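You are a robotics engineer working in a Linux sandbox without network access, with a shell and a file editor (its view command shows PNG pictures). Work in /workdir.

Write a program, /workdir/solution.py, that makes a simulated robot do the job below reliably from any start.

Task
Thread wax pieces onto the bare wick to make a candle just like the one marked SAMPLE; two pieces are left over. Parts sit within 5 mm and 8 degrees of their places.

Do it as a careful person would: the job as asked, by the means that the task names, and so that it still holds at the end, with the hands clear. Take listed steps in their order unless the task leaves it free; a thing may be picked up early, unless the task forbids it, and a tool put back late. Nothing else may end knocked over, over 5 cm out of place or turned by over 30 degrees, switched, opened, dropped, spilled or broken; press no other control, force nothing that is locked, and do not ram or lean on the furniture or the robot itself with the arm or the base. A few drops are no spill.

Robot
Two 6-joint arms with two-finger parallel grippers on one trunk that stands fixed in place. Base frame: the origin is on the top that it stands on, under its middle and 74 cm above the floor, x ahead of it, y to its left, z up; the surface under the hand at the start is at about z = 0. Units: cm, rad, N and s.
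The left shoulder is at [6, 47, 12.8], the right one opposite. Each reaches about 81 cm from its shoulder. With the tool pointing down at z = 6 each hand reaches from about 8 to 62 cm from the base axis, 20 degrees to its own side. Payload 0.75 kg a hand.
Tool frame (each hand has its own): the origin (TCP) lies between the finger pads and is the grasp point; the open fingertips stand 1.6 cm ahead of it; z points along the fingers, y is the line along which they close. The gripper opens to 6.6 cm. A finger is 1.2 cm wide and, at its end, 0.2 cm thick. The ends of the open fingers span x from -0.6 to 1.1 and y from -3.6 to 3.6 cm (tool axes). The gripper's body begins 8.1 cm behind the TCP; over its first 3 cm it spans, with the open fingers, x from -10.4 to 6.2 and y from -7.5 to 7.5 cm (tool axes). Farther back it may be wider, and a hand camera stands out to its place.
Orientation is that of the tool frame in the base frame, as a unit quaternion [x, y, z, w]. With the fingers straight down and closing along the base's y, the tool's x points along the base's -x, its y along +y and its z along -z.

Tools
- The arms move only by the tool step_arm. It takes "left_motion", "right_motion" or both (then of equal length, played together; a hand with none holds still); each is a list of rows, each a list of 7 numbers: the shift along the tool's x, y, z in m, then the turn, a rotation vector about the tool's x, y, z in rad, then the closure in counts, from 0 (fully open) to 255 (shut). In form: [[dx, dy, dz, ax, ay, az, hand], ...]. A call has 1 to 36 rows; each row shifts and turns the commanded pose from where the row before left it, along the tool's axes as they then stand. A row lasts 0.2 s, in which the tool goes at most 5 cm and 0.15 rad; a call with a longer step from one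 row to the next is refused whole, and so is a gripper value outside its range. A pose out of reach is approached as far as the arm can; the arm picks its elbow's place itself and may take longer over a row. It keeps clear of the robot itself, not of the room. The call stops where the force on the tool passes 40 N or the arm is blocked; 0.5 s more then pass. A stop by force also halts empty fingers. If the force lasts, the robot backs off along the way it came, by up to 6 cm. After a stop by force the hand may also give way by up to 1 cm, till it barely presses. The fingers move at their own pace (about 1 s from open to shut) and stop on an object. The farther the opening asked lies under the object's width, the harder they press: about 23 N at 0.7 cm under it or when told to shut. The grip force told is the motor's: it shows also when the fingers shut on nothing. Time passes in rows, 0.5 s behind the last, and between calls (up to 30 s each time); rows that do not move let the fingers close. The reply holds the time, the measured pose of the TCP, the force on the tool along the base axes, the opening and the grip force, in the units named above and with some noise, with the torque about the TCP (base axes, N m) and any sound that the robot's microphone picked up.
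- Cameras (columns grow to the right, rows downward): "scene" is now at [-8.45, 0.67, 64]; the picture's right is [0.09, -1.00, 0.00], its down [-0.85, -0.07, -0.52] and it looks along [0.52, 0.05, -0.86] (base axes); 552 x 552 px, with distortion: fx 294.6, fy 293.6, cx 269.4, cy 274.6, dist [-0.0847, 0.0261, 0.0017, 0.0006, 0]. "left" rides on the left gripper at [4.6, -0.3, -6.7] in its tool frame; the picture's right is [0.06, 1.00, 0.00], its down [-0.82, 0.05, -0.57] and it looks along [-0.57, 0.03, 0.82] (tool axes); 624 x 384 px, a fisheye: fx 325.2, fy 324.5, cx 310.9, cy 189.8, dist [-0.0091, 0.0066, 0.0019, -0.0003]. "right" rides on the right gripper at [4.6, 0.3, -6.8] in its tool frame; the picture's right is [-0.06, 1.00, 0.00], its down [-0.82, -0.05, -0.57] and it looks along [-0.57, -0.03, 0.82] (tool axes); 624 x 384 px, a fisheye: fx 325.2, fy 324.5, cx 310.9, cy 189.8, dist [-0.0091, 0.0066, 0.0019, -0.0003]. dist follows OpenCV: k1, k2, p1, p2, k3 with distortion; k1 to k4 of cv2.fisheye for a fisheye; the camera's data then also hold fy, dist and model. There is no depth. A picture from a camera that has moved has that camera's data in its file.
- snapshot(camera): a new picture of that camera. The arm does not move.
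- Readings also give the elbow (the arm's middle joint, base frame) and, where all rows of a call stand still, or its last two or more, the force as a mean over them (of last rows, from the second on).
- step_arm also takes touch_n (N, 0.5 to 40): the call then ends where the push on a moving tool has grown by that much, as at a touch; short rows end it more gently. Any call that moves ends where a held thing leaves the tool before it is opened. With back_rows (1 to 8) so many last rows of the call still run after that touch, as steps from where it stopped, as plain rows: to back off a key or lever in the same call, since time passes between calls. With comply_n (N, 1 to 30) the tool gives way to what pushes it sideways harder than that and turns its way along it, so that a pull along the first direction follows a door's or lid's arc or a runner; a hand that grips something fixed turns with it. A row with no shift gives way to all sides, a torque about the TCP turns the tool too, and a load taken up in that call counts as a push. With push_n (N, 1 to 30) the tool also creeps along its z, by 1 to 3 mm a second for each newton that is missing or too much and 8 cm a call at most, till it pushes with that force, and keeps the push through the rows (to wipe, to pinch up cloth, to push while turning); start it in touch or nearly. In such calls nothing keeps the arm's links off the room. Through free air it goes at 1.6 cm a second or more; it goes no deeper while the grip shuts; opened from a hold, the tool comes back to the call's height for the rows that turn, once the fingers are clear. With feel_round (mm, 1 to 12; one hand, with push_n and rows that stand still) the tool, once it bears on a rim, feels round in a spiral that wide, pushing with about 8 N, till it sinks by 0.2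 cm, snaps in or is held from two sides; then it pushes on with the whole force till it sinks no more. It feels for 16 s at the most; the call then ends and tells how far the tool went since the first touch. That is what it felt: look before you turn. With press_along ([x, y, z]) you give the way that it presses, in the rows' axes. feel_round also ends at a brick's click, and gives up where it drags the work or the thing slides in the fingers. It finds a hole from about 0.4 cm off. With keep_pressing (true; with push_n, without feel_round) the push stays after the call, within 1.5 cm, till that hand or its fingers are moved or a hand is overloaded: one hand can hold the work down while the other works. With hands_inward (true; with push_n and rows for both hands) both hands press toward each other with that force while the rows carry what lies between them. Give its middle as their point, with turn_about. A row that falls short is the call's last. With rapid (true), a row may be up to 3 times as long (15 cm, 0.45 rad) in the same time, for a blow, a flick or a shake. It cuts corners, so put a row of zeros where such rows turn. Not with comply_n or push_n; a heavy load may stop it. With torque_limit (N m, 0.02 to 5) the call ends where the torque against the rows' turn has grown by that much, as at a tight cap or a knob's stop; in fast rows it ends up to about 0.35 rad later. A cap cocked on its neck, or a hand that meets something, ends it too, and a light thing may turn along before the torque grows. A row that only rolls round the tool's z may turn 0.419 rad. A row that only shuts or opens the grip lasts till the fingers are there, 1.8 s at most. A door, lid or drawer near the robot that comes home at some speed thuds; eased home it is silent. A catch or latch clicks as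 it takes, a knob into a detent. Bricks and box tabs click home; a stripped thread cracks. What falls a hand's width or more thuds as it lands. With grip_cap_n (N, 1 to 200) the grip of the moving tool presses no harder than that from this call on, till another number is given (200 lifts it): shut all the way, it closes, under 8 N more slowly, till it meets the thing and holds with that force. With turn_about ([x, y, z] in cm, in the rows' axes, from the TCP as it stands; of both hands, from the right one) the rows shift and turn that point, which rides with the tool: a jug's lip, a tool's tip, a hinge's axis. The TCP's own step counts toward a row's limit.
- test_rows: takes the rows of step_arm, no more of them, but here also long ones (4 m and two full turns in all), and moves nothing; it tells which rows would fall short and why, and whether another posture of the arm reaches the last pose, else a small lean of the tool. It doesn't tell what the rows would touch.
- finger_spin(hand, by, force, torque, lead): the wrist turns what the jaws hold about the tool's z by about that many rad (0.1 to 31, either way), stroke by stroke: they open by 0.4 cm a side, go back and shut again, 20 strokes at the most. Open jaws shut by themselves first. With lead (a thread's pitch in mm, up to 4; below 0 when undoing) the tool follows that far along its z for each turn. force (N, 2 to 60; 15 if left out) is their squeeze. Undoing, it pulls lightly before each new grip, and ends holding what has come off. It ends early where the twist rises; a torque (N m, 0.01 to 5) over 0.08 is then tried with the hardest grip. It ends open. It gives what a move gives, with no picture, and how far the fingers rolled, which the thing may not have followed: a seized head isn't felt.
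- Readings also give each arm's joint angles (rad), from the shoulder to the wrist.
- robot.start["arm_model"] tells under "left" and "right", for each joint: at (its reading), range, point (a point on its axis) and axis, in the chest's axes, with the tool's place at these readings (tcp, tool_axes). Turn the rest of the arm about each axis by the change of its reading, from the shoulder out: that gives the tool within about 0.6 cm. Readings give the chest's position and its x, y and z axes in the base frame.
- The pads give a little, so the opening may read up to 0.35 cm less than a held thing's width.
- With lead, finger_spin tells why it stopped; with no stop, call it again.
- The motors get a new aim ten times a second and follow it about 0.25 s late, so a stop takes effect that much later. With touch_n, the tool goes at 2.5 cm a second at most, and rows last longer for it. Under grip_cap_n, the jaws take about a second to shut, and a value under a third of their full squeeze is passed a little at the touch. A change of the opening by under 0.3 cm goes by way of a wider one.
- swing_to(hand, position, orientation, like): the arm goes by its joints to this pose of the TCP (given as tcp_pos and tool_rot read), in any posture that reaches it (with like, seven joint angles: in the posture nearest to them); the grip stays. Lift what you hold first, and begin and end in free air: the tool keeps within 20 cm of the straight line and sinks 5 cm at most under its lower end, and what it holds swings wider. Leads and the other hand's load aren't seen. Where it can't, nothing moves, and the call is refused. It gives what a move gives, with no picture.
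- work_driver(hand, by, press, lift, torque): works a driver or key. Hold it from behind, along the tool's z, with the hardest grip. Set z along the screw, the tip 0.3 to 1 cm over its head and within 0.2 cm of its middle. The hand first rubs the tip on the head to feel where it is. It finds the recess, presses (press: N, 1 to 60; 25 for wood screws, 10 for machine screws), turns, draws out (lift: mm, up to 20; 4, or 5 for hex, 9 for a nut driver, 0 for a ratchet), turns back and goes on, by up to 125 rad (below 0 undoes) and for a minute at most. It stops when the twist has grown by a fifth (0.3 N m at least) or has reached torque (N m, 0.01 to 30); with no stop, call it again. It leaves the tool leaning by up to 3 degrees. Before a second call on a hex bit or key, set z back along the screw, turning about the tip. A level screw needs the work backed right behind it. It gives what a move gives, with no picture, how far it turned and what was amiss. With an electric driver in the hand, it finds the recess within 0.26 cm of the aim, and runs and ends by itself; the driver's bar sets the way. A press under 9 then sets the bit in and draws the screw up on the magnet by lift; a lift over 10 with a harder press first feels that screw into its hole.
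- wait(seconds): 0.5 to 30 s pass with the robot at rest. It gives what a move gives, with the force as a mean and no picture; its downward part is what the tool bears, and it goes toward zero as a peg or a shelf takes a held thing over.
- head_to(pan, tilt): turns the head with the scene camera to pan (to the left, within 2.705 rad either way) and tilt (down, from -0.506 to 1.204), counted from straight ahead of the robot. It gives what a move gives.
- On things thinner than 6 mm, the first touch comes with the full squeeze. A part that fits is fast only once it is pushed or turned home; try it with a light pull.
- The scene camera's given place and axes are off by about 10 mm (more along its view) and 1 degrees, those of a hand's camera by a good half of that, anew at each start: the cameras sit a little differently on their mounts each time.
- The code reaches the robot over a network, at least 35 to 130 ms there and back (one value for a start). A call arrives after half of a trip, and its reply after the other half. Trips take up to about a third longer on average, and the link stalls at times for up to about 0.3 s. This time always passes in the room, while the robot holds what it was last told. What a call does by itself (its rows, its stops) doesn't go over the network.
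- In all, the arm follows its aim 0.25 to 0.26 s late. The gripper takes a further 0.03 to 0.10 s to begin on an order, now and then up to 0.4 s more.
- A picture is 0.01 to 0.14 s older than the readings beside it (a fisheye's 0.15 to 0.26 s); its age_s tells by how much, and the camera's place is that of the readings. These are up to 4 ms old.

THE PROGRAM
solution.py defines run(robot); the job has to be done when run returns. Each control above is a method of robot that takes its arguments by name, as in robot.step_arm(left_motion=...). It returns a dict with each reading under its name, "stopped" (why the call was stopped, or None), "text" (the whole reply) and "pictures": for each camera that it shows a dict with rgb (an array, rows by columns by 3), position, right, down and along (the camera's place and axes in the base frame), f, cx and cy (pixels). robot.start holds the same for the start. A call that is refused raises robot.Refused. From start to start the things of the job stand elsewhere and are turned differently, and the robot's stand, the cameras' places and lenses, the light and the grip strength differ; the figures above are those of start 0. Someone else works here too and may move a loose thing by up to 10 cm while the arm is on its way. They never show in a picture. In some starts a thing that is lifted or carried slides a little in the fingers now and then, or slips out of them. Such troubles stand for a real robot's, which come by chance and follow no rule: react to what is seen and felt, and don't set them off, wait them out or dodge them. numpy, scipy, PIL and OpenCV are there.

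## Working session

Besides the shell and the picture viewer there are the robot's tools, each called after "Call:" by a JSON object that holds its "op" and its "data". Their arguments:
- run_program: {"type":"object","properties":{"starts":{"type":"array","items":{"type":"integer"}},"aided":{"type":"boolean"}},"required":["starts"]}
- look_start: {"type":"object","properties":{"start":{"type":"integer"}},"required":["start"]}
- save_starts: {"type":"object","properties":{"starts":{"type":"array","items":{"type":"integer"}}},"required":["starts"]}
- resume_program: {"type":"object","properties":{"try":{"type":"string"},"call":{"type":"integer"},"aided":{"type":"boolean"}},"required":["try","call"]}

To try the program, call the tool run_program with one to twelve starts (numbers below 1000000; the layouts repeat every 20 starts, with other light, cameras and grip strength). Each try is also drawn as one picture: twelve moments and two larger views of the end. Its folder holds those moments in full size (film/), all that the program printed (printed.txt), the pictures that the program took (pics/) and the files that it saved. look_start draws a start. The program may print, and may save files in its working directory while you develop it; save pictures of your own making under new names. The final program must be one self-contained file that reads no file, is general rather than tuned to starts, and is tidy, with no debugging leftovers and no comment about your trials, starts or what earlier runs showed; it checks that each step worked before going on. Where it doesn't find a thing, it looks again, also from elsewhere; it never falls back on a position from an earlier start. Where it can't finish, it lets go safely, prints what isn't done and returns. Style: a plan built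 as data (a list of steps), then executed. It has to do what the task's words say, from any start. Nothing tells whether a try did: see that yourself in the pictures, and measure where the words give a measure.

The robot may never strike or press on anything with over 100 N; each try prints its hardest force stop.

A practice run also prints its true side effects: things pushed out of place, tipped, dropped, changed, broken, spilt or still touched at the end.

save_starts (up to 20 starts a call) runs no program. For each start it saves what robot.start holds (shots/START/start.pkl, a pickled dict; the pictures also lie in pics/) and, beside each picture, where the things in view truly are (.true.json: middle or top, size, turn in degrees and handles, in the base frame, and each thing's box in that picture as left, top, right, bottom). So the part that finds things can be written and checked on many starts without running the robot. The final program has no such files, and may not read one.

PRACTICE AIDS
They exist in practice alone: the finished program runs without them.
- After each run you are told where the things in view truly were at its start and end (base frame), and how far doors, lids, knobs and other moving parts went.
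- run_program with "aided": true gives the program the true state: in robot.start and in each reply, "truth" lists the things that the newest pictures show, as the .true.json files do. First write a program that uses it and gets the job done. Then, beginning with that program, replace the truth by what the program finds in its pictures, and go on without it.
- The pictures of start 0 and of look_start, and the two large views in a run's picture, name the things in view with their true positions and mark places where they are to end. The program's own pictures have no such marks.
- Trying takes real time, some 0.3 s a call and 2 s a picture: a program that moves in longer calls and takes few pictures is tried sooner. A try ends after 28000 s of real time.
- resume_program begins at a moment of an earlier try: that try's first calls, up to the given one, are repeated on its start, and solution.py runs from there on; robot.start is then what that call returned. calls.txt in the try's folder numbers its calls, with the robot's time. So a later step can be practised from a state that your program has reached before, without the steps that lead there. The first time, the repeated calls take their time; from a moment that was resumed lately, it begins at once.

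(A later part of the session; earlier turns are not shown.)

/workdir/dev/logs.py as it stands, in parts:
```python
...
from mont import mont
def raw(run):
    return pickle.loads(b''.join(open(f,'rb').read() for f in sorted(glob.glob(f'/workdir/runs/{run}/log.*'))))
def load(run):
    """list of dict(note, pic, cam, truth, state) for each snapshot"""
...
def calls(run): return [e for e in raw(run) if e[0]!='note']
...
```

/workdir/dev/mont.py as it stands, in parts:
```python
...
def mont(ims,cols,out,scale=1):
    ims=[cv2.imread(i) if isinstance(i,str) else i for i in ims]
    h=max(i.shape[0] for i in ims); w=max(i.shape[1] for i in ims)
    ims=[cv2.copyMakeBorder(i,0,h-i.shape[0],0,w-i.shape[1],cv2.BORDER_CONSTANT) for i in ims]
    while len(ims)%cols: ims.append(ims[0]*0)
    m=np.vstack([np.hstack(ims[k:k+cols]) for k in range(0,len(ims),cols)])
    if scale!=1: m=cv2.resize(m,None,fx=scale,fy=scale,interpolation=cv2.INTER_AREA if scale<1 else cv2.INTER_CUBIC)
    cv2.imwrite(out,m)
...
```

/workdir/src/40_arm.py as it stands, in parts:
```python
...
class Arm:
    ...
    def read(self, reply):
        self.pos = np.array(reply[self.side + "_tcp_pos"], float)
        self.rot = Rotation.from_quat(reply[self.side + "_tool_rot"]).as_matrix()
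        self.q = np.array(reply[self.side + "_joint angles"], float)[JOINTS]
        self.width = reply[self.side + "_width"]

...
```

```bash
cd /workdir; sed -n 1,330p src/50_job.py
```

```text
# ------------------------------------------------------------------ the job

LEAN = np.radians(28)    # the fingers lean forward, so that the wick passes in front of the gripper's body
TRAVEL_HEIGHT = 26.0
WATCH_GAP = 3.0          # so far over the wick, a held piece leaves its tip in view
WATCH_ANGLE = np.radians(130)    # between the headings of the hand that holds and the one that watches
LONGEST_SLIDE = 6.0      # how far a piece may be left to slide down the wick by itself
HOVER = 2.8              # from the grasp up to where the open fingers clear the piece
# How far over a piece's underside the fingertips' lowest corner is set.
TIP_RISE = {"disc": 0.2, "small disc": 0.2, "bead": 0.45, "cone": 0.12}
# The trunk: its foot as upright cylinders (x, y, radius, top), its mast as spheres.
FOOT = [(0, 0, 5.4, 5), (0, 0, 4.8, 7.5), (0, 0, 3.9, 13)]
MAST = np.linspace([0, 0, 13, 2.6], [-12, 0, 60, 3.0], 20)


def forward_of(heading):
    return np.array([np.cos(heading), np.sin(heading), 0.0])


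def board_round(picture, centre):
    """For every tenth degree round a piece, how much of a board shows where a fingertip would come down."""
    ways = np.array([forward_of(angle) for angle in np.radians(np.arange(0, 360, 10))])
    points = centre + np.array([3.2, 3.7, 4.2])[:, None, None] * ways
    return picture.sample(picture.likeness("board"), picture.pixel(picture.to_camera(points))).max(axis=0)


@dataclass
class Spot:
    """What is known of a loose piece."""
    centre: np.ndarray
    axis: np.ndarray
    board: np.ndarray


@dataclass(frozen=True)
class Grasp:
    """A way to take a piece."""
    piece: Piece
    hand: Hand
    heading: float
    lean: float

    def pose(self, spot, back=0.0, up=0.0):
        """The fingertips on both sides of the piece, just over its underside; or so far back and up from there."""
        shape, level, forward = self.piece.shape, turn_between(UP, spot.axis), forward_of(self.heading)
        rot = level @ tool_down(self.heading, self.lean)
        corner = spot.centre + level @ ((TIP_RISE[shape.name] - shape.height / 2) * UP - 0.15 * forward)
        return corner - rot @ [0.9, 0, 1.6] - back * forward + up * UP, rot

    def look_pose(self, spot, up):
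        """A pose over the grasp from which the hand's camera has the piece in the middle of its view."""
        return self.pose(spot, up * np.tan(self.lean + np.radians(15)) - 1, up)


@dataclass
class Offset:
    """How a held piece stands to the wick, in the base frame."""
    aside: np.ndarray    # from the wick to the mouth of the hole
    gap: float           # from the wick's tip up to the piece's underside
    sure: bool           # whether both cameras saw the wick


class Workshop:
    """The robot at its table: what it knows, and the steps it can take."""

    def __init__(self, robot):
        self.robot = robot
        self.hands = [Hand(robot, side) for side in ("left", "right")]
        self.scene_cast = Picture(robot.start["pictures"]["scene"]).cast
        self.scene_error = np.zeros(3)
        self.head = robot.start["head pan, tilt"]
        self.dish = self.sample = None
        self.spots = {}
        self.wanted, self.layers = [], []
        self.grasp = self.origin = None
        self.held = None            # the held piece's middle and axis in the tool frame
        self.heading = None         # the holding hand's heading at the wick
        self.tip = None             # the wick's tip by the holding hand's readings
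        self.watched_tip = None     # and by those of the watching hand
        self.over_wick = False      # whether the piece was last known over the wick
        self.tried_grasps = []
        self.misses = []            # the pieces and places at which a near look found nothing

    def other(self, hand):
        return self.hands[hand is self.hands[0]]

    # ---- keeping clear

    def tall_things(self):
        things = list(FOOT)
        if self.dish is not None:
            things += [(*self.dish[:2], 0.3, DISH_LEVEL + WICK_TOP), (*self.dish[:2], DISC.radius, DISH_LEVEL + height_of(self.layers)),
                       (*self.sample[:2], DISC.radius, DISH_LEVEL + WICK_TOP)]
        return things

    def low_things(self, but):
        things = [(*spot.centre[:2], piece.shape.radius, piece.shape.height + BOARD_HEIGHT)
                  for piece, spot in self.spots.items() if piece != but]
        things += [(*hand.shoulder[:2], 10.5, 3) for hand in self.hands]
        return things + [(*self.dish[:2], DISH.radius, DISH_LEVEL + height_of([])), (*self.sample[:2], DISH.radius + 1.5, 3)]

    def clearance(self, hand, path):
        """The least gap on a path to the tall things, the arms' bases and the other arm."""
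        other = self.other(hand)
        others, things = np.vstack([other.spheres(other.aim_q), MAST]), self.tall_things()
        bases = [(*arm.shoulder[:2], 8, 16) for arm in self.hands]
        return min(min(gaps(spheres, things).min(), gaps(spheres[:len(HAND_SPHERES)], bases).min(), gap_between(spheres, others))
                   for spheres in (hand.spheres(q) for q in path))

    def rest_pose(self, hand):
        pos = np.array([32, np.sign(hand.shoulder[1]) * 42, 28.0])
        return pos, tool_down(hand.heading_to(pos), LEAN)

    def route(self, hand, pos, rot, height, detour=()):
        """Straight up to a height, across by the joints, and straight down to a pose; or None."""
        start, goal = hand.aim_pos, hand.solve(pos, rot)
        above = None if goal is None else hand.solve(np.r_[pos[:2], max(pos[2], height)], rot, goal)
        path = hand.straight(hand.aim_q, np.r_[start[:2], max(start[2], height)], hand.aim_rot, 3.0)
        down = None if above is None else hand.straight(above, pos, rot, 3.0)
        if path is None or down is None:
            return None
        for q in (*detour, above):
            path += hand.joint_line(path[-1], q)
        return path + down

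    def travel(self, hand, pos, rot):
        """Takes a hand to a pose by the first way that keeps well clear, or else by the clearest."""
        rest = [hand.solve(*self.rest_pose(hand))]
        ways = []
        for height, detour in ((TRAVEL_HEIGHT, ()), (21, ()), (32, ()), (TRAVEL_HEIGHT, rest), (21, rest)):
            path = self.route(hand, pos, rot, height, detour)
            if path is not None:
                ways.append((self.clearance(hand, path), path))
                if ways[-1][0] > min(3.5, self.clearance(hand, [path[0], path[-1]]) - 0.3):
                    break
        gap, path = max(ways, key=lambda way: way[0], default=(-1, None))
        note("  travel", hand.side, pos, "gap", gap, len(ways))  # DEV
        if path is None or gap < min(0.3, self.clearance(hand, [hand.aim_q]) - 0.3):
            raise Trouble(f"the {hand.side} arm has no clear way")
        hand.follow(path)

    def rest(self):
        for hand in sorted(self.hands, key=lambda hand: self.grasp is not None and hand is self.grasp.hand):
            pos, rot = self.rest_pose(hand)
            if np.linalg.norm(hand.aim_pos - pos) > 1:
                self.travel(hand, pos, rot)
            if hand.adrift:
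                note("  before pin", hand.side, hand.pos - hand.aim_pos)  # DEV
                hand.pin_down()

    # ---- looking

    def scene_picture(self):
        picture = Picture(self.robot.snapshot(camera="scene")["pictures"]["scene"], self.scene_cast)
        picture.pos -= self.scene_error
        return picture

    def loose_pieces(self, picture):
        """The loose pieces in a picture, and the pixels that the two candles hide."""
        sample, stack = (covered_by(picture, foot, 3.6, height) for foot, height in (
            (self.sample, WICK_TOP), (self.dish, height_of(self.layers) + 0.5)))
        hidden = {colour: sample | stack * any(piece.colour == colour for piece in self.layers) for colour in WAX_COLOURS}
        for foot in (self.sample, self.dish):
            hidden["white"] |= covered_by(picture, foot - 0.6 * UP, DISH.radius + 0.3, 1.2)
        for piece, centre in self.misses:
            if sum(other == piece and np.linalg.norm(centre - place) < 3 for other, place in self.misses) > 1:
                hidden[piece.colour] |= covered_by(picture, centre - UP, 3.5, 2)
        found = find_pieces(picture, [piece for piece in PIECES if piece not in self.layers], hidden)
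        return {piece: Spot(centre, UP, board_round(picture, centre)) for piece, centre in found.items()}, sample | stack

    def survey(self):
        """With the arms out of the way, finds the dishes and the loose pieces in the scene camera."""
        self.rest()
        picture = self.scene_picture()
        sample, dish = find_dishes(picture, self.layers, self.sample, self.dish)
        note("dishes", sample, dish)  # DEV
        if self.dish is None and (sample is None or dish is None):
            raise Trouble("the sample and the bare wick's dish are not both in view")
        self.sample, self.dish = (new if old is None or new is not None and np.linalg.norm(new - old) > 1.5 else old
                                  for old, new in ((self.sample, sample), (self.dish, dish)))
        spots, hidden = self.loose_pieces(picture)
        for piece, spot in self.spots.items():
            if picture.sample(ndimage.maximum_filter(hidden, 9).astype(float), picture.pixel(picture.to_camera([spot.centre])))[0]:
                spots[piece] = spot
        self.spots = spots
        note("survey", [f"{p} {s.centre[:2].round()}" for p, s in self.spots.items()])  # DEV

    def post_of(self, point, heading):
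        """The pose from which a hand's camera sees a place on the table and a wick standing there."""
        return np.r_[point[:2], 29] - 15 * forward_of(heading), tool_down(heading, np.radians(18))

    def posts(self, watcher):
        """The headings from which a hand can watch the wick, best first: clear, and across a holder's line of sight."""
        costs = {}
        for swing in np.radians(np.arange(-60, 61, 10)):
            heading = watcher.heading_to(self.dish) + swing
            q = watcher.solve(*self.post_of(self.dish, heading))
            if q is not None:
                amiss = 0 if self.held is None else abs(np.arccos(np.cos(heading - self.heading)) - WATCH_ANGLE)
                costs[heading] = abs(swing) + 6 * amiss - min(self.clearance(watcher, [q]), 4)
        return sorted(costs, key=costs.get)

    def watch_wick(self, watcher, within):
        """Takes a hand to a post from which the wick looks as it did from another one; gives the dish's middle."""
        like = ["white"] + [piece.colour for piece in self.layers]
        for heading in self.posts(watcher)[:6]:
            self.travel(watcher, *self.post_of(self.dish, heading))
            picture = watcher.look()
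            guess = Sighting(picture.to_camera(self.dish), watcher.up @ picture.rot)
            dish = sight(picture, picture.likeness(*like), DISH, guess, within, 0.05)
            if dish.score < 0.35:
                note("  dish", dish.support, dish.fill)  # DEV
                raise Trouble("the wick's dish is not where it was")
            axis, plain = wick_axis(picture, dish.centre, guess.axis, height_of(self.layers) + 0.3)
            foot, up = picture.to_base(dish.centre), picture.rot @ axis
            note("  dish", dish.support, dish.fill, foot, up, "wick", plain)  # DEV
            if plain > 0.3 and degrees_between(up, UP) < 12:
                watcher.uprights.append((heading, up))
                if any(abs(heading - old) > 0.1 and degrees_between(up, seen) < 1.3 for old, seen in watcher.uprights):
                    watcher.up, self.watched_tip = up, foot + WICK_TOP * up
                    return foot
        raise Trouble("no upright wick shows on the dish")

    def find_wick_dish(self):
        """Both hands look at the dish from near, which also tells how far off the scene camera is."""
        error = (self.dish - np.mean([self.watch_wick(hand, 7) for hand in self.hands], axis=0)) * [1, 1, 0]
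        self.scene_error += error
        self.dish, self.sample, self.spots = self.dish - error, self.sample - error, {}

    def check_stack(self, piece, watcher):
        """Counts a piece as threaded where the watching hand sees it on top of the stack."""
        picture = watcher.look()
        middle = self.watched_tip - (WICK_TOP - height_of(self.layers) - piece.shape.height / 2) * watcher.up
        guess = Sighting(picture.to_camera(middle), watcher.up @ picture.rot)
        seen = sight(picture, picture.likeness(piece.colour), replace(piece.shape, holed=False), guess, 2, 0.05, depth_doubt=0.03)
        note("  top", seen.support, seen.fill, picture.rot @ (seen.centre - guess.centre))  # DEV
        if seen.score > 0.3 and np.linalg.norm(seen.centre - guess.centre) < 1.0:
            self.layers.append(piece)
            self.over_wick = False
        return piece in self.layers

    def read_candle(self, foot):
        """Reads a candle's pieces from several sides, until two views agree."""
        views = []
        for hand in self.hands:
            for swing in np.radians([0, 20, -20, 40, -40]):
                heading = hand.heading_to(foot) + swing
                pose = np.r_[foot[:2], 15.5] - 15.5 * forward_of(heading), tool_down(heading, np.radians(35))
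                q = hand.solve(*pose)
                if q is not None:
                    cost = abs(swing) + np.linalg.norm(foot - hand.shoulder) / 20 - min(self.clearance(hand, [q]), 4)
                    views.append((cost, hand, pose))
        readings = []
        for _, hand, pose in sorted(views, key=lambda view: view[0])[:5]:
            if self.clearance(hand, [hand.solve(*pose)]) < 2:
                continue
            self.travel(hand, *pose)
            picture = hand.look()
            layers, plain = read_stack(picture, picture.to_camera(foot), UP @ picture.rot)
            note("  read", hand.side, [str(piece) for piece in layers], plain)  # DEV
            if plain > 0.35:
                if layers in readings:
                    return layers
                readings.append(layers)
        raise Trouble("no two views of the candle agree")

    def read_sample(self):
        self.rest()
        self.wanted = self.read_candle(self.sample)

    def other_views(self):
        """Pictures of the table with the head turned, and then from the hands."""
        for pan in (0.6, -0.6):
            self.robot.head_to(pan=pan, tilt=self.head[1])
            picture = self.scene_picture()
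            self.robot.head_to(pan=self.head[0], tilt=self.head[1])
            yield picture
        for hand in self.hands:
            side = np.sign(hand.shoulder[1])
            for point in (self.dish, self.sample, (8, side * 5), (50, side * 25), (40, side * 55), (0, side * 20)):
                pose = self.post_of(point, hand.heading_to(point))
                q = hand.solve(*pose)
                if q is not None and self.clearance(hand, [q]) > 2:
                    self.travel(hand, *pose)
                    yield hand.look()
            self.rest()

    def find(self, piece):
        """Finds a piece on the table, unless it is in the fingers or has come to lie on the stack."""
        self.survey()
        if self.held is not None:
            return
        if self.over_wick:
            for watcher in self.hands:
                self.watch_wick(watcher, 4)
                if self.check_stack(piece, watcher):
                    return
                self.rest()
            self.over_wick = False
        if piece in self.spots:
            return
        for picture in self.other_views():
            spot = self.loose_pieces(picture)[0].get(piece)
            if spot is not None:
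                self.spots[piece] = spot
                return self.rest()
        self.misses.clear()
        raise Trouble(f"the {piece} is nowhere in view")

    # ---- picking

    def grasp_cost(self, grasp):
        """How awkward a grasp is; infinite where it cannot be done."""
        hand, spot = grasp.hand, self.spots[grasp.piece]
        poses = [grasp.pose(spot), grasp.pose(spot, 0, HOVER + RUN_UP), grasp.look_pose(spot, 4), grasp.look_pose(spot, 8),
                 grasp.pose(spot, 0, 21 - spot.centre[2])]
        path = []
        for pose in poses:
            path.append(hand.solve(*pose, path[-1] if path else None))
            if path[-1] is None:
                return np.inf
        tall = self.clearance(hand, path)
        if tall < 0.3:
            return np.inf
        low = min(gaps(hand.spheres(q)[:len(HAND_SPHERES)], self.low_things(grasp.piece)).min() for q in path[:3])
        swing = np.arccos(np.cos(grasp.heading - hand.heading_to(spot.centre)))
        sides = (int(round(np.degrees(grasp.heading) / 10)) + np.array([[8, 9, 10], [26, 27, 28]])) % 36
        sideways_slope = poses[0][1][2, 1]
```

```bash
cd /workdir; sed -n 330,620p src/50_job.py; cat src/60_plan.py
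```

```text
        sideways_slope = poses[0][1][2, 1]
        tried = sum((old.piece, old.hand) == (grasp.piece, hand) and np.cos(grasp.heading - old.heading) > 0.9
                    for old in self.tried_grasps)
        return (swing + 4 * (grasp.lean - LEAN) + np.linalg.norm(spot.centre - hand.shoulder) / 25
                + max(4 - tall, 0) ** 2 / 3 + 3 * max(1 - low, 0) ** 2 + 1.5 * spot.board[sides].max(axis=1).sum()
                + 60 * max(abs(sideways_slope) - 0.06, 0) ** 2 + 10 * max(0.5 - path[0][4], 0) + 2 * tried)

    def robot_allows(self, grasp):
        """Whether the robot, which keeps clear of itself, would go all the way to a grasp and a little beyond."""
        hand, spot = grasp.hand, self.spots[grasp.piece]
        path = self.route(hand, *grasp.look_pose(spot, 8), 21)
        if path is None:
            return False
        path = path[-1::-3][::-1]
        for pose in (grasp.look_pose(spot, 4), grasp.pose(spot, 0, HOVER), grasp.pose(spot, 0, -0.8)):
            path.append(hand.solve(*pose, path[-1]))
            if path[-1] is None:
                return False
        return hand.would_reach(path)

    def choose_grasp(self, piece, present=None):
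        """The easiest grasp; the present one is kept where it is nearly as good."""
        centre = self.spots[piece].centre
        costs = {grasp: self.grasp_cost(grasp) for grasp in (
            Grasp(piece, hand, hand.heading_to(centre) + swing, LEAN + more) for hand in self.hands
            for swing in np.radians(np.arange(-150, 151, 15)) for more in np.radians([0, 9, 18]))}
        if present is not None:
            costs[present] = self.grasp_cost(present) - 1
        for grasp in sorted(costs, key=costs.get)[:30]:
            note("  grasp choice", grasp.hand.side, "cost", costs[grasp], "swing", np.degrees(grasp.heading - grasp.hand.heading_to(centre)), "lean", np.degrees(grasp.lean))  # DEV
            if costs[grasp] < np.inf and self.robot_allows(grasp):
                return grasp
        raise Trouble(f"no hand gets at the {piece}")

    def sight_piece(self, hand, piece, within):
        """Looks at a loose piece from near and notes where it is."""
        picture, spot = hand.look(), self.spots[piece]
        like = picture.likeness(piece.colour)
        guess = Sighting(picture.to_camera(spot.centre), spot.axis @ picture.rot)
        seen = sight(picture, like, piece.shape, guess, within, 0.3, tipped(UP @ picture.rot, 25, 5))
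        centre = picture.to_base(seen.centre)
        note("  piece", seen.support, seen.fill, seen.hole, centre, picture.rot @ seen.axis)  # DEV
        if seen.score < 0.35 or not -0.8 < centre[2] < 4.5:
            self.misses.append((piece, self.spots.pop(piece).centre))
            raise Trouble(f"the {piece} is not where it was")
        spot.centre, spot.axis = centre, picture.rot @ seen.axis

    def reach_for(self, piece):
        """Brings the open fingers to both sides of a piece."""
        spot = self.spots[piece]
        self.grasp = grasp = self.choose_grasp(piece)
        self.travel(grasp.hand, *grasp.look_pose(spot, 8))
        try:
            self.sight_piece(grasp.hand, piece, 5)
            better = self.choose_grasp(piece, grasp)
        finally:
            self.tried_grasps.append(grasp)
        if better != grasp:
            if better.hand is not grasp.hand:
                self.rest()
            self.grasp = self.tried_grasps[-1] = grasp = better
            self.travel(grasp.hand, *grasp.look_pose(spot, 8))
            self.sight_piece(grasp.hand, piece, 5)
        hand, forward = grasp.hand, forward_of(grasp.heading)
        hand.go_straight(*grasp.look_pose(spot, 4))
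        self.sight_piece(hand, piece, 2.5)
        hand.lag = None
        for _ in range(4):
            hand.come_down_to(*grasp.pose(spot, 0, HOVER), 0.2)
            hand.slide((grasp.pose(spot)[0] - hand.pos)[2] * UP, 0.7)
            self.sight_piece(hand, piece, 1.5)
            miss = hand.pos - grasp.pose(spot)[0]
            note("  miss", miss @ forward, miss @ hand.rot[:, 1], miss[2])  # DEV
            if abs(miss @ forward) < 0.35 and abs(miss @ hand.rot[:, 1]) < 0.45 and -0.3 < miss[2] < 0.25:
                return
            hand.slide(HOVER * UP)
        raise Trouble(f"the fingers do not get round the {piece}")

    def sight_held(self, piece):
        """Looks at the piece in the fingers and notes how it sits there."""
        hand = self.grasp.hand
        picture = hand.look()
        guess = hand.from_tool(*self.held)
        seen = sight(picture, picture.likeness(piece.colour), piece.shape, guess, 1.5, 0.3, tipped(guess.axis, 25, 4))
        note("  held", seen.support, seen.fill, seen.hole, *hand.to_tool(seen), hand.width)  # DEV
        if seen.score < 0.25 or not hand.holds(piece.shape):
            raise Trouble(f"the {piece} is not between the fingers")
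        self.held = hand.to_tool(seen)
        return picture, seen

    def take(self, piece):
        hand, self.origin = self.grasp.hand, self.spots.pop(piece)
        self.held = (self.origin.centre - hand.pos) @ hand.rot * [1, 0, 1], self.origin.axis @ hand.rot
        hand.set_width(0)
        hand.slide(4 * UP, 1.0)
        self.sight_held(piece)

    def put_down(self):
        """Lays the held piece back where it came from, as level as the arm can hold it."""
        hand, (centre, axis) = self.grasp.hand, self.held
        start = self.grasp.pose(self.origin)[1]
        levelling = rotvec_of(turn_between(start @ axis, UP))
        for part in (1, 0.7, 0.4, 0):
            rot = turn(part * levelling) @ start
            rise = self.grasp.piece.shape.radius * np.linalg.norm((rot @ axis)[:2]) + 0.3
            pos = self.origin.centre + rise * UP - rot @ centre
            q = hand.solve(pos, rot)
            if q is not None and self.clearance(hand, [q]) > 0.5 and self.route(hand, pos, rot, 21) is not None:
                break
        self.travel(hand, pos + 3 * UP, rot)
        self.over_wick = False
        hand.slide((pos - hand.pos)[2] * UP, 0.7)
        self.open_hand()

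    def open_hand(self):
        self.grasp.hand.set_width(OPEN_WIDTH)
        self.held = None

    def sits_well(self, piece):
        """Whether the hand can still thread the piece as it sits in the fingers."""
        try:
            self.sight_held(piece)
            self.choose_heading(piece)
        except Trouble:
            return False
        return True

    def get_clear(self, piece):
        """Parks both arms; a piece that sits badly in the fingers is laid down, and empty fingers are opened."""
        if self.held is not None:
            self.grasp.hand.stand()
            if not self.grasp.hand.holds(piece.shape, 2.0):
                self.open_hand()
        self.rest()
        if self.held is not None and not self.sits_well(piece):
            self.put_down()
            self.rest()

    # ---- threading

    def level_pose(self, piece, mouth, heading):
        """The pose that holds the piece level with the lower mouth of its hole at that point."""
        centre, axis = self.held
        rot = tool_down(heading, LEAN)
        rot = turn_between(rot @ axis, self.grasp.hand.up) @ rot
        return mouth - rot @ (centre - axis * piece.shape.height / 2), rot

    def depth(self, piece):
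        """How far down the wick the hand can take the piece: to the stack, or till the wick's tip nears the hand."""
        centre, axis = self.held
        lengths = np.arange(0, WICK_TOP - height_of(self.layers) - 0.25, 0.05)
        tips = centre + (lengths[:, None] - piece.shape.height / 2) * axis
        body = HAND_SPHERES[len(FINGER_SPHERES):]
        near = (np.linalg.norm(tips[:, None] - body[:, :3], axis=2) - body[:, 3]).min(axis=1) < 0.2
        return lengths[np.argmax(near) if near.any() else -1]

    def choose_heading(self, piece):
        """The heading in which the arm most easily follows the piece down the wick."""
        hand, tip, depth = self.grasp.hand, self.dish + WICK_TOP * UP, self.depth(piece)
        headings = []
        for swing in np.radians([0, 20, -20, 40, -40]):
            heading = hand.heading_to(self.dish) + swing
            top = hand.solve(*self.level_pose(piece, tip + WATCH_GAP * UP, heading))
            path = None if top is None else hand.straight(top, *self.level_pose(piece, tip - (depth + 1) * UP, heading), 1.5)
            if path is not None:
                headings.append((abs(swing) + 4 * max(0.5 - min(q[4] for q in path), 0), heading))
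        note("  heading", len(headings), "depth", depth, "fall", WICK_TOP - height_of(self.layers) - depth)  # DEV
        if not headings or WICK_TOP - height_of(self.layers) - depth > LONGEST_SLIDE:
            raise Trouble(f"the {piece} sits askew in the fingers")
        return min(headings)[1]

    def carry(self, piece):
        """Holds the piece level over the wick."""
        self.heading, self.tip = self.choose_heading(piece), self.dish + WICK_TOP * UP
        self.over_wick = True
        self.travel(self.grasp.hand, *self.level_pose(piece, self.tip + WATCH_GAP * UP, self.heading))

    def measure(self, piece):
        """The held piece's offset from the wick, each camera telling the part across its own view."""
        hand, watcher, shape = self.grasp.hand, self.other(self.grasp.hand), piece.shape
        low, high = height_of(self.layers) + 0.3, WICK_TOP - 0.2
        own, held = self.sight_held(piece)
        mouth = own.to_base(held.centre - held.axis * shape.height / 2)
        own_normal, own_plain = find_wick(own, own.to_camera(self.tip - WICK_TOP * hand.up), hand.up @ own.rot,
                                          low, high, 2.2, silhouette(own, shape, held))
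        own_normal = own.rot @ own_normal if own_plain > 0.35 else unit(np.cross(hand.up, self.tip - own.pos))
        tip = self.tip - own_normal * (own_normal @ (self.tip - own.pos))

        side = watcher.look()
        side_tip, side_up = side.to_camera(self.watched_tip), watcher.up @ side.rot
        guess = Sighting(side_tip + (own.to_base(held.centre) - tip) @ side.rot,
                         unit(side_up + (own.rot @ held.axis - hand.up) @ side.rot))
        across = unit(np.cross(guess.axis, guess.centre))
        bare = replace(shape, half=across * np.sign(side.rot @ across @ forward_of(self.heading)))
        seen = sight(side, side.likeness(piece.colour), bare, guess, 2.5, 0.01, depth_doubt=1.0)
        side_normal, side_plain = find_wick(side, side_tip - WICK_TOP * side_up, side_up, low, high, 0.6,
                                            silhouette(side, shape, seen), 0.005)
        if side_plain < 0.25:
            side_normal = unit(np.cross(side_up, side_tip))
        side_mouth = seen.centre - seen.axis * shape.height / 2

        aside = np.linalg.solve([side.rot @ side_normal, own_normal, UP], [side_normal @ side_mouth, own_normal @ (mouth - own.pos), 0])
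        rough, ray = side.rot @ (side_mouth - side_tip), side.rot @ side_mouth
        gap = rough[2] + ray[2] * (aside - rough)[:2] @ ray[:2] / (ray[:2] @ ray[:2])
        note("  measure", seen.support, seen.fill, seen.hole, "wick", side_plain, own_plain, "rough", rough, "aside", aside[:2], "gap", gap, "tilt", np.degrees(own_normal @ own.rot @ held.axis), "creep", hand.creep, "tip", mouth - aside - gap * UP)  # DEV
        if seen.score < 0.25:
            raise Trouble(f"the watching camera does not find the {piece}")
        self.tip = mouth - aside - gap * UP
        return Offset(aside, float(gap), own_plain > 0.35 and side_plain > 0.25)

    def align(self, piece):
        """Brings the hole from well over the wick to just over its tip."""
        hand = self.grasp.hand
        self.watch_wick(self.other(hand), 4)
        hand.lag, found = None, False
        for attempt in range(9):
            offset = self.measure(piece)
            found = found or offset.sure
            if attempt == 2 and not found:
                raise Trouble("the wick does not show under the piece")
            level = degrees_between(hand.rot @ self.held[1], hand.up) < 4
            if attempt and found and level and np.linalg.norm(offset.aside) < 0.13 + 0.01 * attempt and offset.gap < 1.0:
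                return offset
            pos, rot = self.level_pose(piece, self.tip + 0.6 * UP, self.heading)
            if not (attempt and found):
                hand.come_down_to(pos + 1.3 * UP, rot, 0, 1)
            if found:
                hand.come_down_to(pos, rot, 0.1, 3)
        raise Trouble(f"the {piece} does not come to rest over the wick")

    def try_on(self, piece):
        """Lowers the piece a little at a time; gives its offset once the wick is in the hole, else None."""
        hand = self.grasp.hand
        offset = self.align(piece)
        axis = self.held[1]
        for aim, least in ((-0.35, 0.5), (-1.2, -0.45), (-1.3, -0.8)):
            hand.slide((aim - offset.gap) * UP, 0.4)
            offset = self.measure(piece)
            note("  try on", aim, "gap", offset.gap, "turned", degrees_between(axis, self.held[1]))  # DEV
            if offset.gap > least or np.linalg.norm(offset.aside) > 0.5 or degrees_between(axis, self.held[1]) > 7:
                return None
            if offset.gap < -0.8:
                return offset
        return None

    def lower(self, piece, gap):
        """Takes a threaded piece down the wick; a touch ends that early."""
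        hand = self.grasp.hand
        height = hand.pos[2]
        try:
            hand.slide(-max(self.depth(piece) + gap, 0) * UP, 1.0, touch_n=12)
        except Trouble as trouble:
            note("  lowering ended", trouble)  # DEV
            if hand.pos[2] > height:
                raise

    def thread(self, piece):
        """Sets the piece on the wick and lowers it to the stack."""
        hand = self.grasp.hand
        for _ in range(3):
            offset = self.try_on(piece)
            if offset is not None:
                return self.lower(piece, offset.gap)
            hand.slide((WATCH_GAP + 1.5) * UP)
            self.sight_held(piece)
            self.choose_heading(piece)
        raise Trouble(f"the wick does not enter the {piece}")

    def let_go(self, piece):
        """Opens the fingers, lifts them off the wick and checks that the piece lies on the stack."""
        hand = self.grasp.hand
        self.open_hand()
        hand.slide((self.tip[2] + WATCH_GAP + 1.5 - hand.pos[2]) * UP, 2.5)
        if not self.check_stack(piece, self.other(hand)):
            raise Trouble(f"the {piece} does not show on top of the stack")

    def check_candle(self):
        self.rest()
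        layers = self.read_candle(self.dish)
        if layers != self.wanted:
            raise Trouble("the candle reads " + ", ".join(map(str, layers)))


# ------------------------------------------------------------------ the plan

MOST_SETBACKS = 8    # for one piece


@dataclass(frozen=True)
class Step:
    """One of the workshop's actions, for one piece or for the job as a whole."""
    action: str
    piece: Piece = None
    needs_empty_hand: bool = False

    def is_due(self, shop):
        return self.piece not in shop.layers and not (self.needs_empty_hand and shop.held is not None)

    def do(self, shop):
        getattr(shop, self.action)(*([self.piece] if self.piece else []))


OPENING = [Step("survey"), Step("find_wick_dish"), Step("read_sample")]
CLOSING = [Step("check_candle"), Step("rest")]


def plan_for(pieces):
    return [step for piece in pieces for step in (
        Step("get_clear", piece),
        Step("find", piece),
        Step("reach_for", piece, needs_empty_hand=True),
        Step("take", piece, needs_empty_hand=True),
        Step("carry", piece),
        Step("thread", piece),
        Step("let_go", piece),
    )] + CLOSING


def execute(shop, plan):
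    """Does the steps in order. After a setback, the steps for that piece begin anew. Tells whether all were done."""
    at, setbacks = 0, []
    while at < len(plan):
        step = plan[at]
        try:
            if step.is_due(shop):
                note("==", step.action, step.piece)  # DEV
                step.do(shop)
            at += 1
        except (Trouble, shop.robot.Refused) as trouble:
            print(f"{step.action}: {trouble}")
            note("TROUBLE", step.action, trouble)  # DEV
            setbacks.append(step.piece)
            if setbacks.count(step.piece) >= MOST_SETBACKS:
                return False
            at = [other.piece for other in plan].index(step.piece)
    return True


def give_up(shop):
    """Lays down what is held, parks the arms and says what is left undone."""
    for action in ([shop.put_down] if shop.held is not None else []) + [shop.rest]:
        try:
            action()
        except (Trouble, shop.robot.Refused) as trouble:
            print(trouble)
    missing = [str(piece) for piece in shop.wanted if piece not in shop.layers]
    if not shop.wanted:
        print("Not done: the sample could not be read, so nothing is threaded.")
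    elif missing:
        print("Not done: still to be threaded are the " + ", the ".join(missing) + ".")
    else:
        print("Not done: the finished candle could not be confirmed to match the sample.")


def run(robot):
    shop = Workshop(robot)
    if execute(shop, OPENING) and execute(shop, plan_for(shop.wanted)):
        print("The candle matches the sample.")
    else:
        give_up(shop)
```

```bash
cd /workdir; cat dev/summ.py dev/show.py dev/crops.py dev/mont.py dev/low.py; ls runs; ls runs/016_start3 | head -20; ls runs/016_start3/pics | head; df -h /workdir /tmp; free -m
```

```text
import sys,glob,re
for d in sorted(glob.glob('/workdir/runs/%s_start*'%sys.argv[1]),key=lambda d:int(d.split('start')[1])):
    try: T=open(d+'/notes.txt').read().split('\n')
    except Exception: print(d,'no notes');continue
    piece='';per={};order=[]
    for l in T:
        if '== ' in l:
            piece=' '.join(l.split()[3:]);per.setdefault(piece,dict(g=0,m=0,t=0,c=0))
        for k,w in (('g',' miss '),('m',' measure '),('t','try on -0.35'),('c','grasp choice')):
            if w in l: per[piece][k]+=1
    print(d.split('/')[-1],' '.join('%s:%d/%d/%d'%(p[:3],v['g'],v['m'],v['t']) for p,v in per.items() if p!='None'))
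    for l in T:
        if 'TROUBLE' in l or 'Error' in l or 'lowering ended' in l: print('    ',l[:150])
from logs import *
run=sys.argv[1];L={s['call']:s for s in load(run)};ims=[]
for c in sys.argv[4:]:
    im=bgr(L[int(c)]);cv2.putText(im,c+' '+L[int(c)]['cam'],(3,im.shape[0]-6),0,.6,(255,255,255),2);ims.append(im)
mont(ims,int(sys.argv[2]),'/workdir/v/m.png',float(sys.argv[3]))
from logs import *; from lib import *
def watcher_shots(run):
    L=load(run);piece=None
    txt=open(f'/workdir/runs/{run}/notes.txt').read().split('\n')
    cur={}
    for l in txt:
        if '== ' in l and len(l.split())>3: piece=' '.join(l.split()[3:])
        if ' measure ' in l: cur[int(l.split()[0])]=(piece,l)
    return [(s,*cur[s['call']]) for s in L if s['call'] in cur]
if __name__=='__main__':
    ims=[]
    for a in sys.argv[1:]:
        run,cs=a.split(':');W={s['call']:(s,p,l) for s,p,l in watcher_shots(run)}
        for c in cs.split(','):
            s,p,l=W[int(c)];im=bgr(s)[110:330,200:420].copy();im=cv2.resize(im,(400,400),interpolation=cv2.INTER_CUBIC)
            cv2.putText(im,run[4:]+' '+c,(3,390),0,.6,(0,0,255),2);ims.append(im)
    mont(ims,4,'/workdir/v/m.png',1)
import sys,cv2,numpy as np
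def mont(ims,cols,out,scale=1):
    ims=[cv2.imread(i) if isinstance(i,str) else i for i in ims]
    h=max(i.shape[0] for i in ims); w=max(i.shape[1] for i in ims)
    ims=[cv2.copyMakeBorder(i,0,h-i.shape[0],0,w-i.shape[1],cv2.BORDER_CONSTANT) for i in ims]
    while len(ims)%cols: ims.append(ims[0]*0)
    m=np.vstack([np.hstack(ims[k:k+cols]) for k in range(0,len(ims),cols)])
    if scale!=1: m=cv2.resize(m,None,fx=scale,fy=scale,interpolation=cv2.INTER_AREA if scale<1 else cv2.INTER_CUBIC)
    cv2.imwrite(out,m)
if __name__=='__main__':
    mont(sys.argv[3:],int(sys.argv[1]),'/workdir/v/m.png',float(sys.argv[2]))
from logs import *; from lib import *
import re
for run in sys.argv[1:]:
    C=calls(run);txt=open(f'/workdir/runs/{run}/notes.txt').read().split('\n')
    print(run,'max elbow',max(max(r['left_joint angles'][3],r['right_joint angles'][3]) for n,kw,r in C if 'left_joint angles' in r),[ (i,r[k][:90]) for i,(n,kw,r) in enumerate(C) for k in r if 'reach' in k])
    for l in txt:
        if '  held ' in l and '[' in l: held=l[l.index('['):]
        if 'heading' in l: dep=l.split()[3:]
        if '  measure' in l: tip=l[l.index('tip'):]
        if '== let_go' in l:
            c=int(l.split()[0]);n,kw,r=C[c];side='left' if 'left_motion' in kw else 'right'
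            print(' ',c,side[0],' '.join(l.split()[3:]),held,*dep,'z',r[side+'_tcp_pos'][2],'F',r[side+'_wrist_force'],tip[-7:])
002_start0
005_start0
005_start12
005_start2
005_start8
006_start0
006_start1
007_start0
007_start1
008_start0
008_start1
009_start0
009_start2
009_start4
009_start5
010_start2
011_start1
011_start10
011_start11
011_start3
011_start5
011_start6
011_start8
011_start9
012_start8
013_start11
013_start13
013_start14
013_start15
013_start17
013_start19
013_start6
013_start7
013_start8
013_start9
014_start5
015_start5
016_start10
016_start12
016_start13
016_start14
016_start15
016_start16
016_start17
016_start18
016_start19
016_start3
016_start7
016_start8
calls.txt
film
film.png
log.00
log.01
log.02
log.03
notes.txt
pics
printed.txt
solution.py
000_left.json
000_left.png
000_right.json
000_right.png
000_scene.json
000_scene.png
006_scene.json
006_scene.png
008_left.json
008_left.png
Filesystem      Size  Used Avail Use% Mounted on
/dev/vda        252G  3.4G   78G   5% /
/dev/vda        252G  3.4G   78G   5% /
               total        used        free      shared  buff/cache   available
Mem:            3984         339        3333          13         541        3645
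Swap:              0           0           0
```

```bash
cd /workdir/dev; cat > t30.py <<'E'
from logs import *
C=calls('016_start3')
import os
print(sorted(os.listdir('/workdir/runs/016_start3/pics'))[:40])
for i,(n,kw,r) in enumerate(C[:40]):
    print(i,n,kw.get('camera',''),list(r.get('pictures',{}).keys()) if r else None)
E
python3 t30.py; head -30 ../runs/016_start3/calls.txt; du -sh ../runs/016_start3 ../runs/016_start3/pics; cat ../runs/016_start3/printed.txt; for s in 10 12 13 14 17 18; do echo == $s; ls ../runs/016_start$s; ls ../runs/016_start$s/pics | tail -2; cat ../runs/016_start$s/printed.txt; done
```

```text
['000_left.json', '000_left.png', '000_right.json', '000_right.png', '000_scene.json', '000_scene.png', '006_scene.json', '006_scene.png', '008_left.json', '008_left.png', '011_left.json', '011_left.png', '013_left.json', '013_left.png', '016_right.json', '016_right.png', '018_right.json', '018_right.png', '024_right.json', '024_right.png', '026_right.json', '026_right.png', '029_scene.json', '029_scene.png', '033_right.json', '033_right.png', '036_right.json', '036_right.png', '041_right.json', '041_right.png', '045_right.json', '045_right.png', '049_left.json', '049_left.png', '050_right.json', '050_right.png', '051_left.json', '051_left.png', '056_right.json', '056_right.png']
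0 start  ['scene', 'right', 'left']
1 step_arm  []
2 swing_to  []
3 step_arm  []
4 swing_to  []
5 snapshot scene ['scene']
6 step_arm  []
7 snapshot left ['left']
8 step_arm  []
9 snapshot left ['left']
10 step_arm  []
11 snapshot left ['left']
12 step_arm  []
13 snapshot right ['right']
14 step_arm  []
15 snapshot right ['right']
16 step_arm  []
17 step_arm  []
18 step_arm  []
19 snapshot right ['right']
20 step_arm  []
21 snapshot right ['right']
22 step_arm  []
23 snapshot scene ['scene']
24 test_rows  []
25 step_arm  []
26 snapshot right ['right']
27 test_rows  []
28 step_arm  []
29 snapshot right ['right']
30 step_arm  []
31 step_arm  []
32 step_arm  []
33 snapshot right ['right']
34 step_arm  []
35 step_arm  []
36 snapshot right ['right']
37 step_arm  []
38 step_arm  []
39 snapshot left ['left']
1 3.6 s step_arm
2 4.5 s swing_to
3 7.5 s step_arm
4 8.4 s swing_to
5 8.6 s snapshot
6 13.1 s step_arm
7 13.3 s snapshot
8 15.3 s step_arm
9 15.4 s snapshot
10 17.6 s step_arm
11 17.7 s snapshot
12 21.2 s step_arm
13 21.3 s snapshot
14 23.3 s step_arm
15 23.5 s snapshot
16 27.7 s step_arm
17 30.9 s step_arm
18 34.0 s step_arm
19 34.2 s snapshot
20 37.9 s step_arm
21 38.0 s snapshot
22 41.8 s step_arm
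23 41.9 s snapshot
24 43.4 s test_rows
25 48.3 s step_arm
26 48.5 s snapshot
27 49.6 s test_rows
28 51.0 s step_arm
29 51.2 s snapshot
30 53.8 s step_arm
153M	../runs/016_start3
reach_for: the white bead is not where it was
reach_for: the left arm does not reach that far
The candle matches the sample.
== 10
pics
printed.txt
solution.py
400_left.json
400_left.png
reach_for: the yellow bead is not where it was
thread: the yellow bead is not between the fingers
reach_for: the orange small disc is not where it was
== 12
pics
printed.txt
solution.py
413_left.json
413_left.png
== 13
pics
printed.txt
solution.py
395_right.json
395_right.png
carry: the right arm fell short (stopped in row 8 (right hand): the held thing left the tool; the commanded pose is now the measured one)
== 14
pics
printed.txt
solution.py
394_left.json
394_left.png
thread: the watching camera does not find the green disc
== 17
pics
printed.txt
solution.py
419_left.json
419_left.png
== 18
pics
printed.txt
solution.py
442_left.json
442_left.png
reach_for: the white bead is not where it was
thread: the watching camera does not find the orange small disc
```

```bash
cd /workdir/runs; for s in 3 7 8 15 16 19 10 12 13 14 17 18; do echo $s $(ls 016_start$s/pics | grep -c png) $(ls 016_start$s/pics | tail -1) $(stat -c %y 016_start$s/pics/000_left.png | cut -c12-19) $(stat -c %y 016_start$s/pics/$(ls 016_start$s/pics | tail -1) | cut -c12-19) $(stat -c %y 016_start$s/printed.txt | cut -c12-19); done; cd ../dev; python3 - <<'E'
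from mont import mont
import glob
ims=[]
for s in (10,12,13,14,17,18):
    f=sorted(glob.glob(f'/workdir/runs/016_start{s}/pics/*_scene.png'))[-1];print(f);ims.append(f)
mont(ims,3,'/workdir/v/m.png',0.8)
E
```

```text
3 147 391_right.png 00:00:00 00:00:00 13:07:15
7 144 337_right.png 00:00:00 00:00:00 13:05:06
8 160 405_left.png 00:00:00 00:00:00 13:06:54
15 137 364_right.png 00:00:00 00:00:00 13:06:56
16 140 365_right.png 00:00:00 00:00:00 13:05:38
19 139 369_right.png 00:00:00 00:00:00 13:07:07
10 153 400_left.png 00:00:00 00:00:00 13:06:30
12 155 413_left.png 00:00:00 00:00:00 12:54:51
13 143 395_right.png 00:00:00 00:00:00 12:56:10
14 152 394_left.png 00:00:00 00:00:00 13:03:48
17 160 419_left.png 00:00:00 00:00:00 12:54:01
18 167 442_left.png 00:00:00 00:00:00 13:05:35
/workdir/runs/016_start10/pics/369_scene.png
/workdir/runs/016_start12/pics/390_scene.png
/workdir/runs/016_start13/pics/355_scene.png
/workdir/runs/016_start14/pics/381_scene.png
/workdir/runs/016_start17/pics/381_scene.png
/workdir/runs/016_start18/pics/409_scene.png
```

View /workdir/v/m.png

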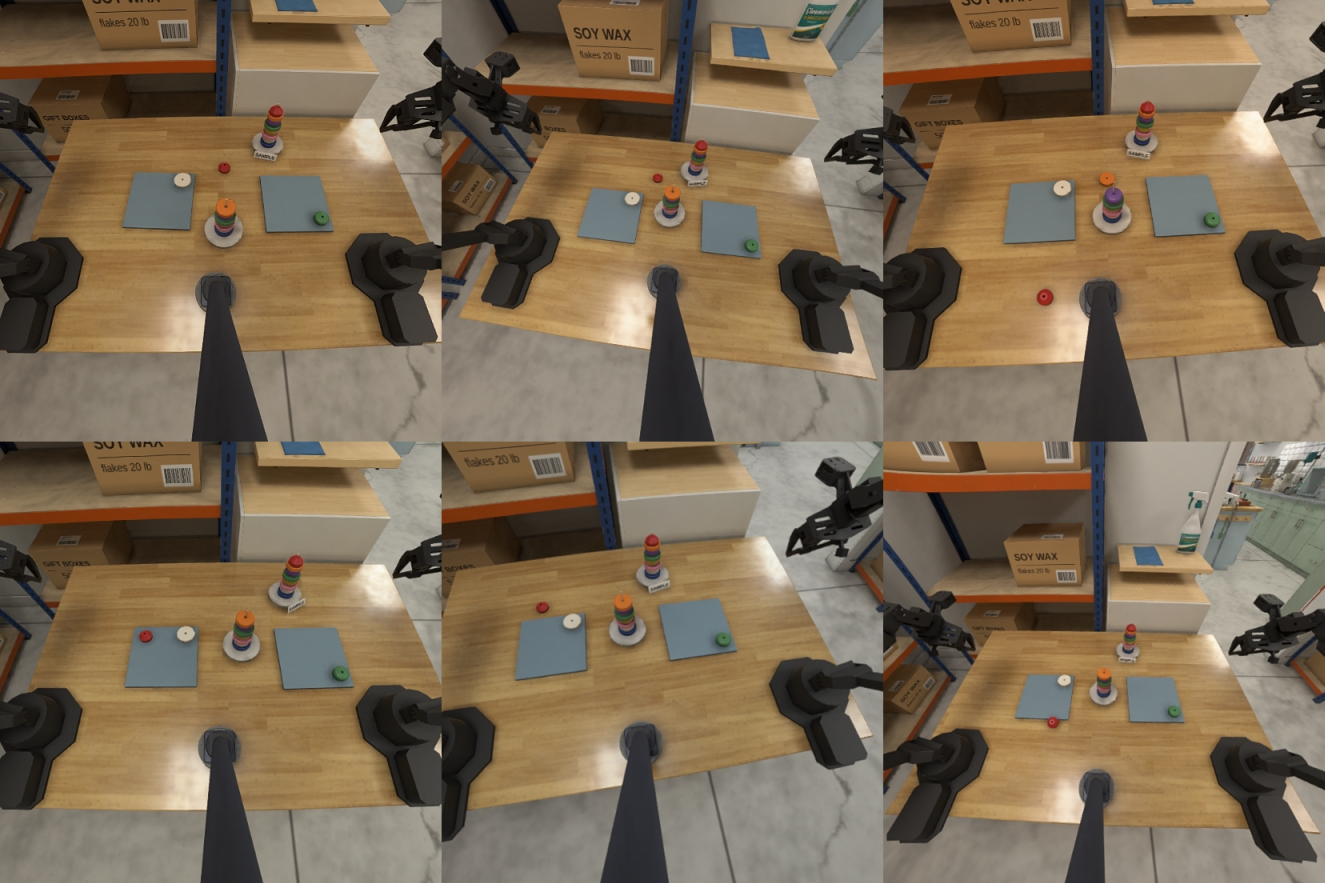

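```bash
cd /workdir/dev; cat > rec.py <<'E'


import pickle as _pickle, time as _time
np.set_printoptions(suppress=True, linewidth=250, precision=2)
_LOG = []
_TXT = []


def note(*parts):
    text = " ".join("%.2f" % p if isinstance(p, (float, np.floating)) else str(p) for p in parts)
    with open('notes.txt', 'a') as f:
        f.write("%4d %s\n" % (sum(e[0] != 'note' for e in _LOG) - 1, text))
    _LOG.append(('note', {'text': text}, None))


def _lean(reply):
    reply = dict(reply)
    reply['pictures'] = {c: {k: v for k, v in p.items() if k != 'rgb'} for c, p in reply.get('pictures', {}).items()}
    return reply


class Recorder:
    def __init__(self, robot):
        self._r = robot; self.start = robot.start; self.Refused = robot.Refused; _LOG.clear(); _TXT.clear(); _LOG.append(('start', {}, _lean(robot.start)))
        open('notes.txt', 'w').close()
    def __getattr__(self, name):
        f = getattr(self._r, name)
        def call(**kw):
            r = f(**kw)
            _LOG.append((name, kw, _lean(r)))
            return r
        return call


_run = run


def run(robot):
    try:
        _run(Recorder(robot))
    except Exception:
        import traceback
        note(traceback.format_exc()); print(traceback.format_exc()[-600:])
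    finally:
        import resource
        note("peak MB", resource.getrusage(resource.RUSAGE_SELF).ru_maxrss // 1024, "cpu", _time.process_time())
        open('log.00', 'wb').write(_pickle.dumps(_LOG))
E
python3 - <<'E'
s=open('logs.py').read()
s=s.replace('''def raw(run):
    return pickle.loads(b''.join(open(f,'rb').read() for f in sorted(glob.glob(f'/workdir/runs/{run}/log.*'))))
''','''class Lazy(dict):
    def __missing__(self,k):
        if k!='rgb': raise KeyError(k)
        return np.ascontiguousarray(cv2.imread(self['file'])[:,:,::-1])
def raw(run):
    log=pickle.loads(b''.join(open(f,'rb').read() for f in sorted(glob.glob(f'/workdir/runs/{run}/log.*'))))
    files={c:sorted(glob.glob(f'/workdir/runs/{run}/pics/*_{c}.png'),key=lambda f:int(f.split('/')[-1].split('_')[0])) for c in ('scene','left','right')}
    for name,kw,r in log:
        for c,p in list(((r or {}).get('pictures') or {}).items()):
            if files[c]:
                f=files[c].pop(0)
                if 'rgb' not in p: r['pictures'][c]=Lazy(p,file=f)
                else: p['file']=f
    return log
def pic_file(f):
    d=Lazy(json.load(open(f[:-4]+'.json')),file=f);return d
''')
open('logs.py','w').write(s)
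E
cat ../runs/016_start3/pics/033_right.json; python3 - <<'E'
from logs import *
L=load('016_start3')
print(max(np.abs(cv2.imread(s['pic']['file'])[:,:,::-1].astype(int)-s['pic']['rgb']).max() for s in L))
print({k:v for k,v in L[8]['pic'].items() if k!='rgb'})
E
```

```text
{"position": [-3.6, -28.45, 14.3], "right": [-0.3211, 0.9468, 0.0193], "down": [0.4379, 0.1304, 0.8895], "along": [0.8398, 0.2941, -0.4564], "f": 325.2, "cx": 310.9, "cy": 189.8, "fy": 324.5, "dist": [-0.0091, 0.0066, 0.0019, -0.0003], "model": "fisheye", "age_s": 0.228}0
{'position': array([-8.47,  0.93, 64.01]), 'right': array([ 0.1218, -0.9926,  0.    ]), 'down': array([-0.8489, -0.1042, -0.5182]), 'along': array([ 0.5143,  0.0631, -0.8553]), 'f': 285.7, 'cx': 269.4, 'cy': 274.6, 'fy': 284.8, 'dist': array([-0.0847,  0.0261,  0.0017,  0.0006,  0.    ]), 'model': 'radial', 'age_s': 0.082, 'file': '/workdir/runs/016_start3/pics/029_scene.png'}
```

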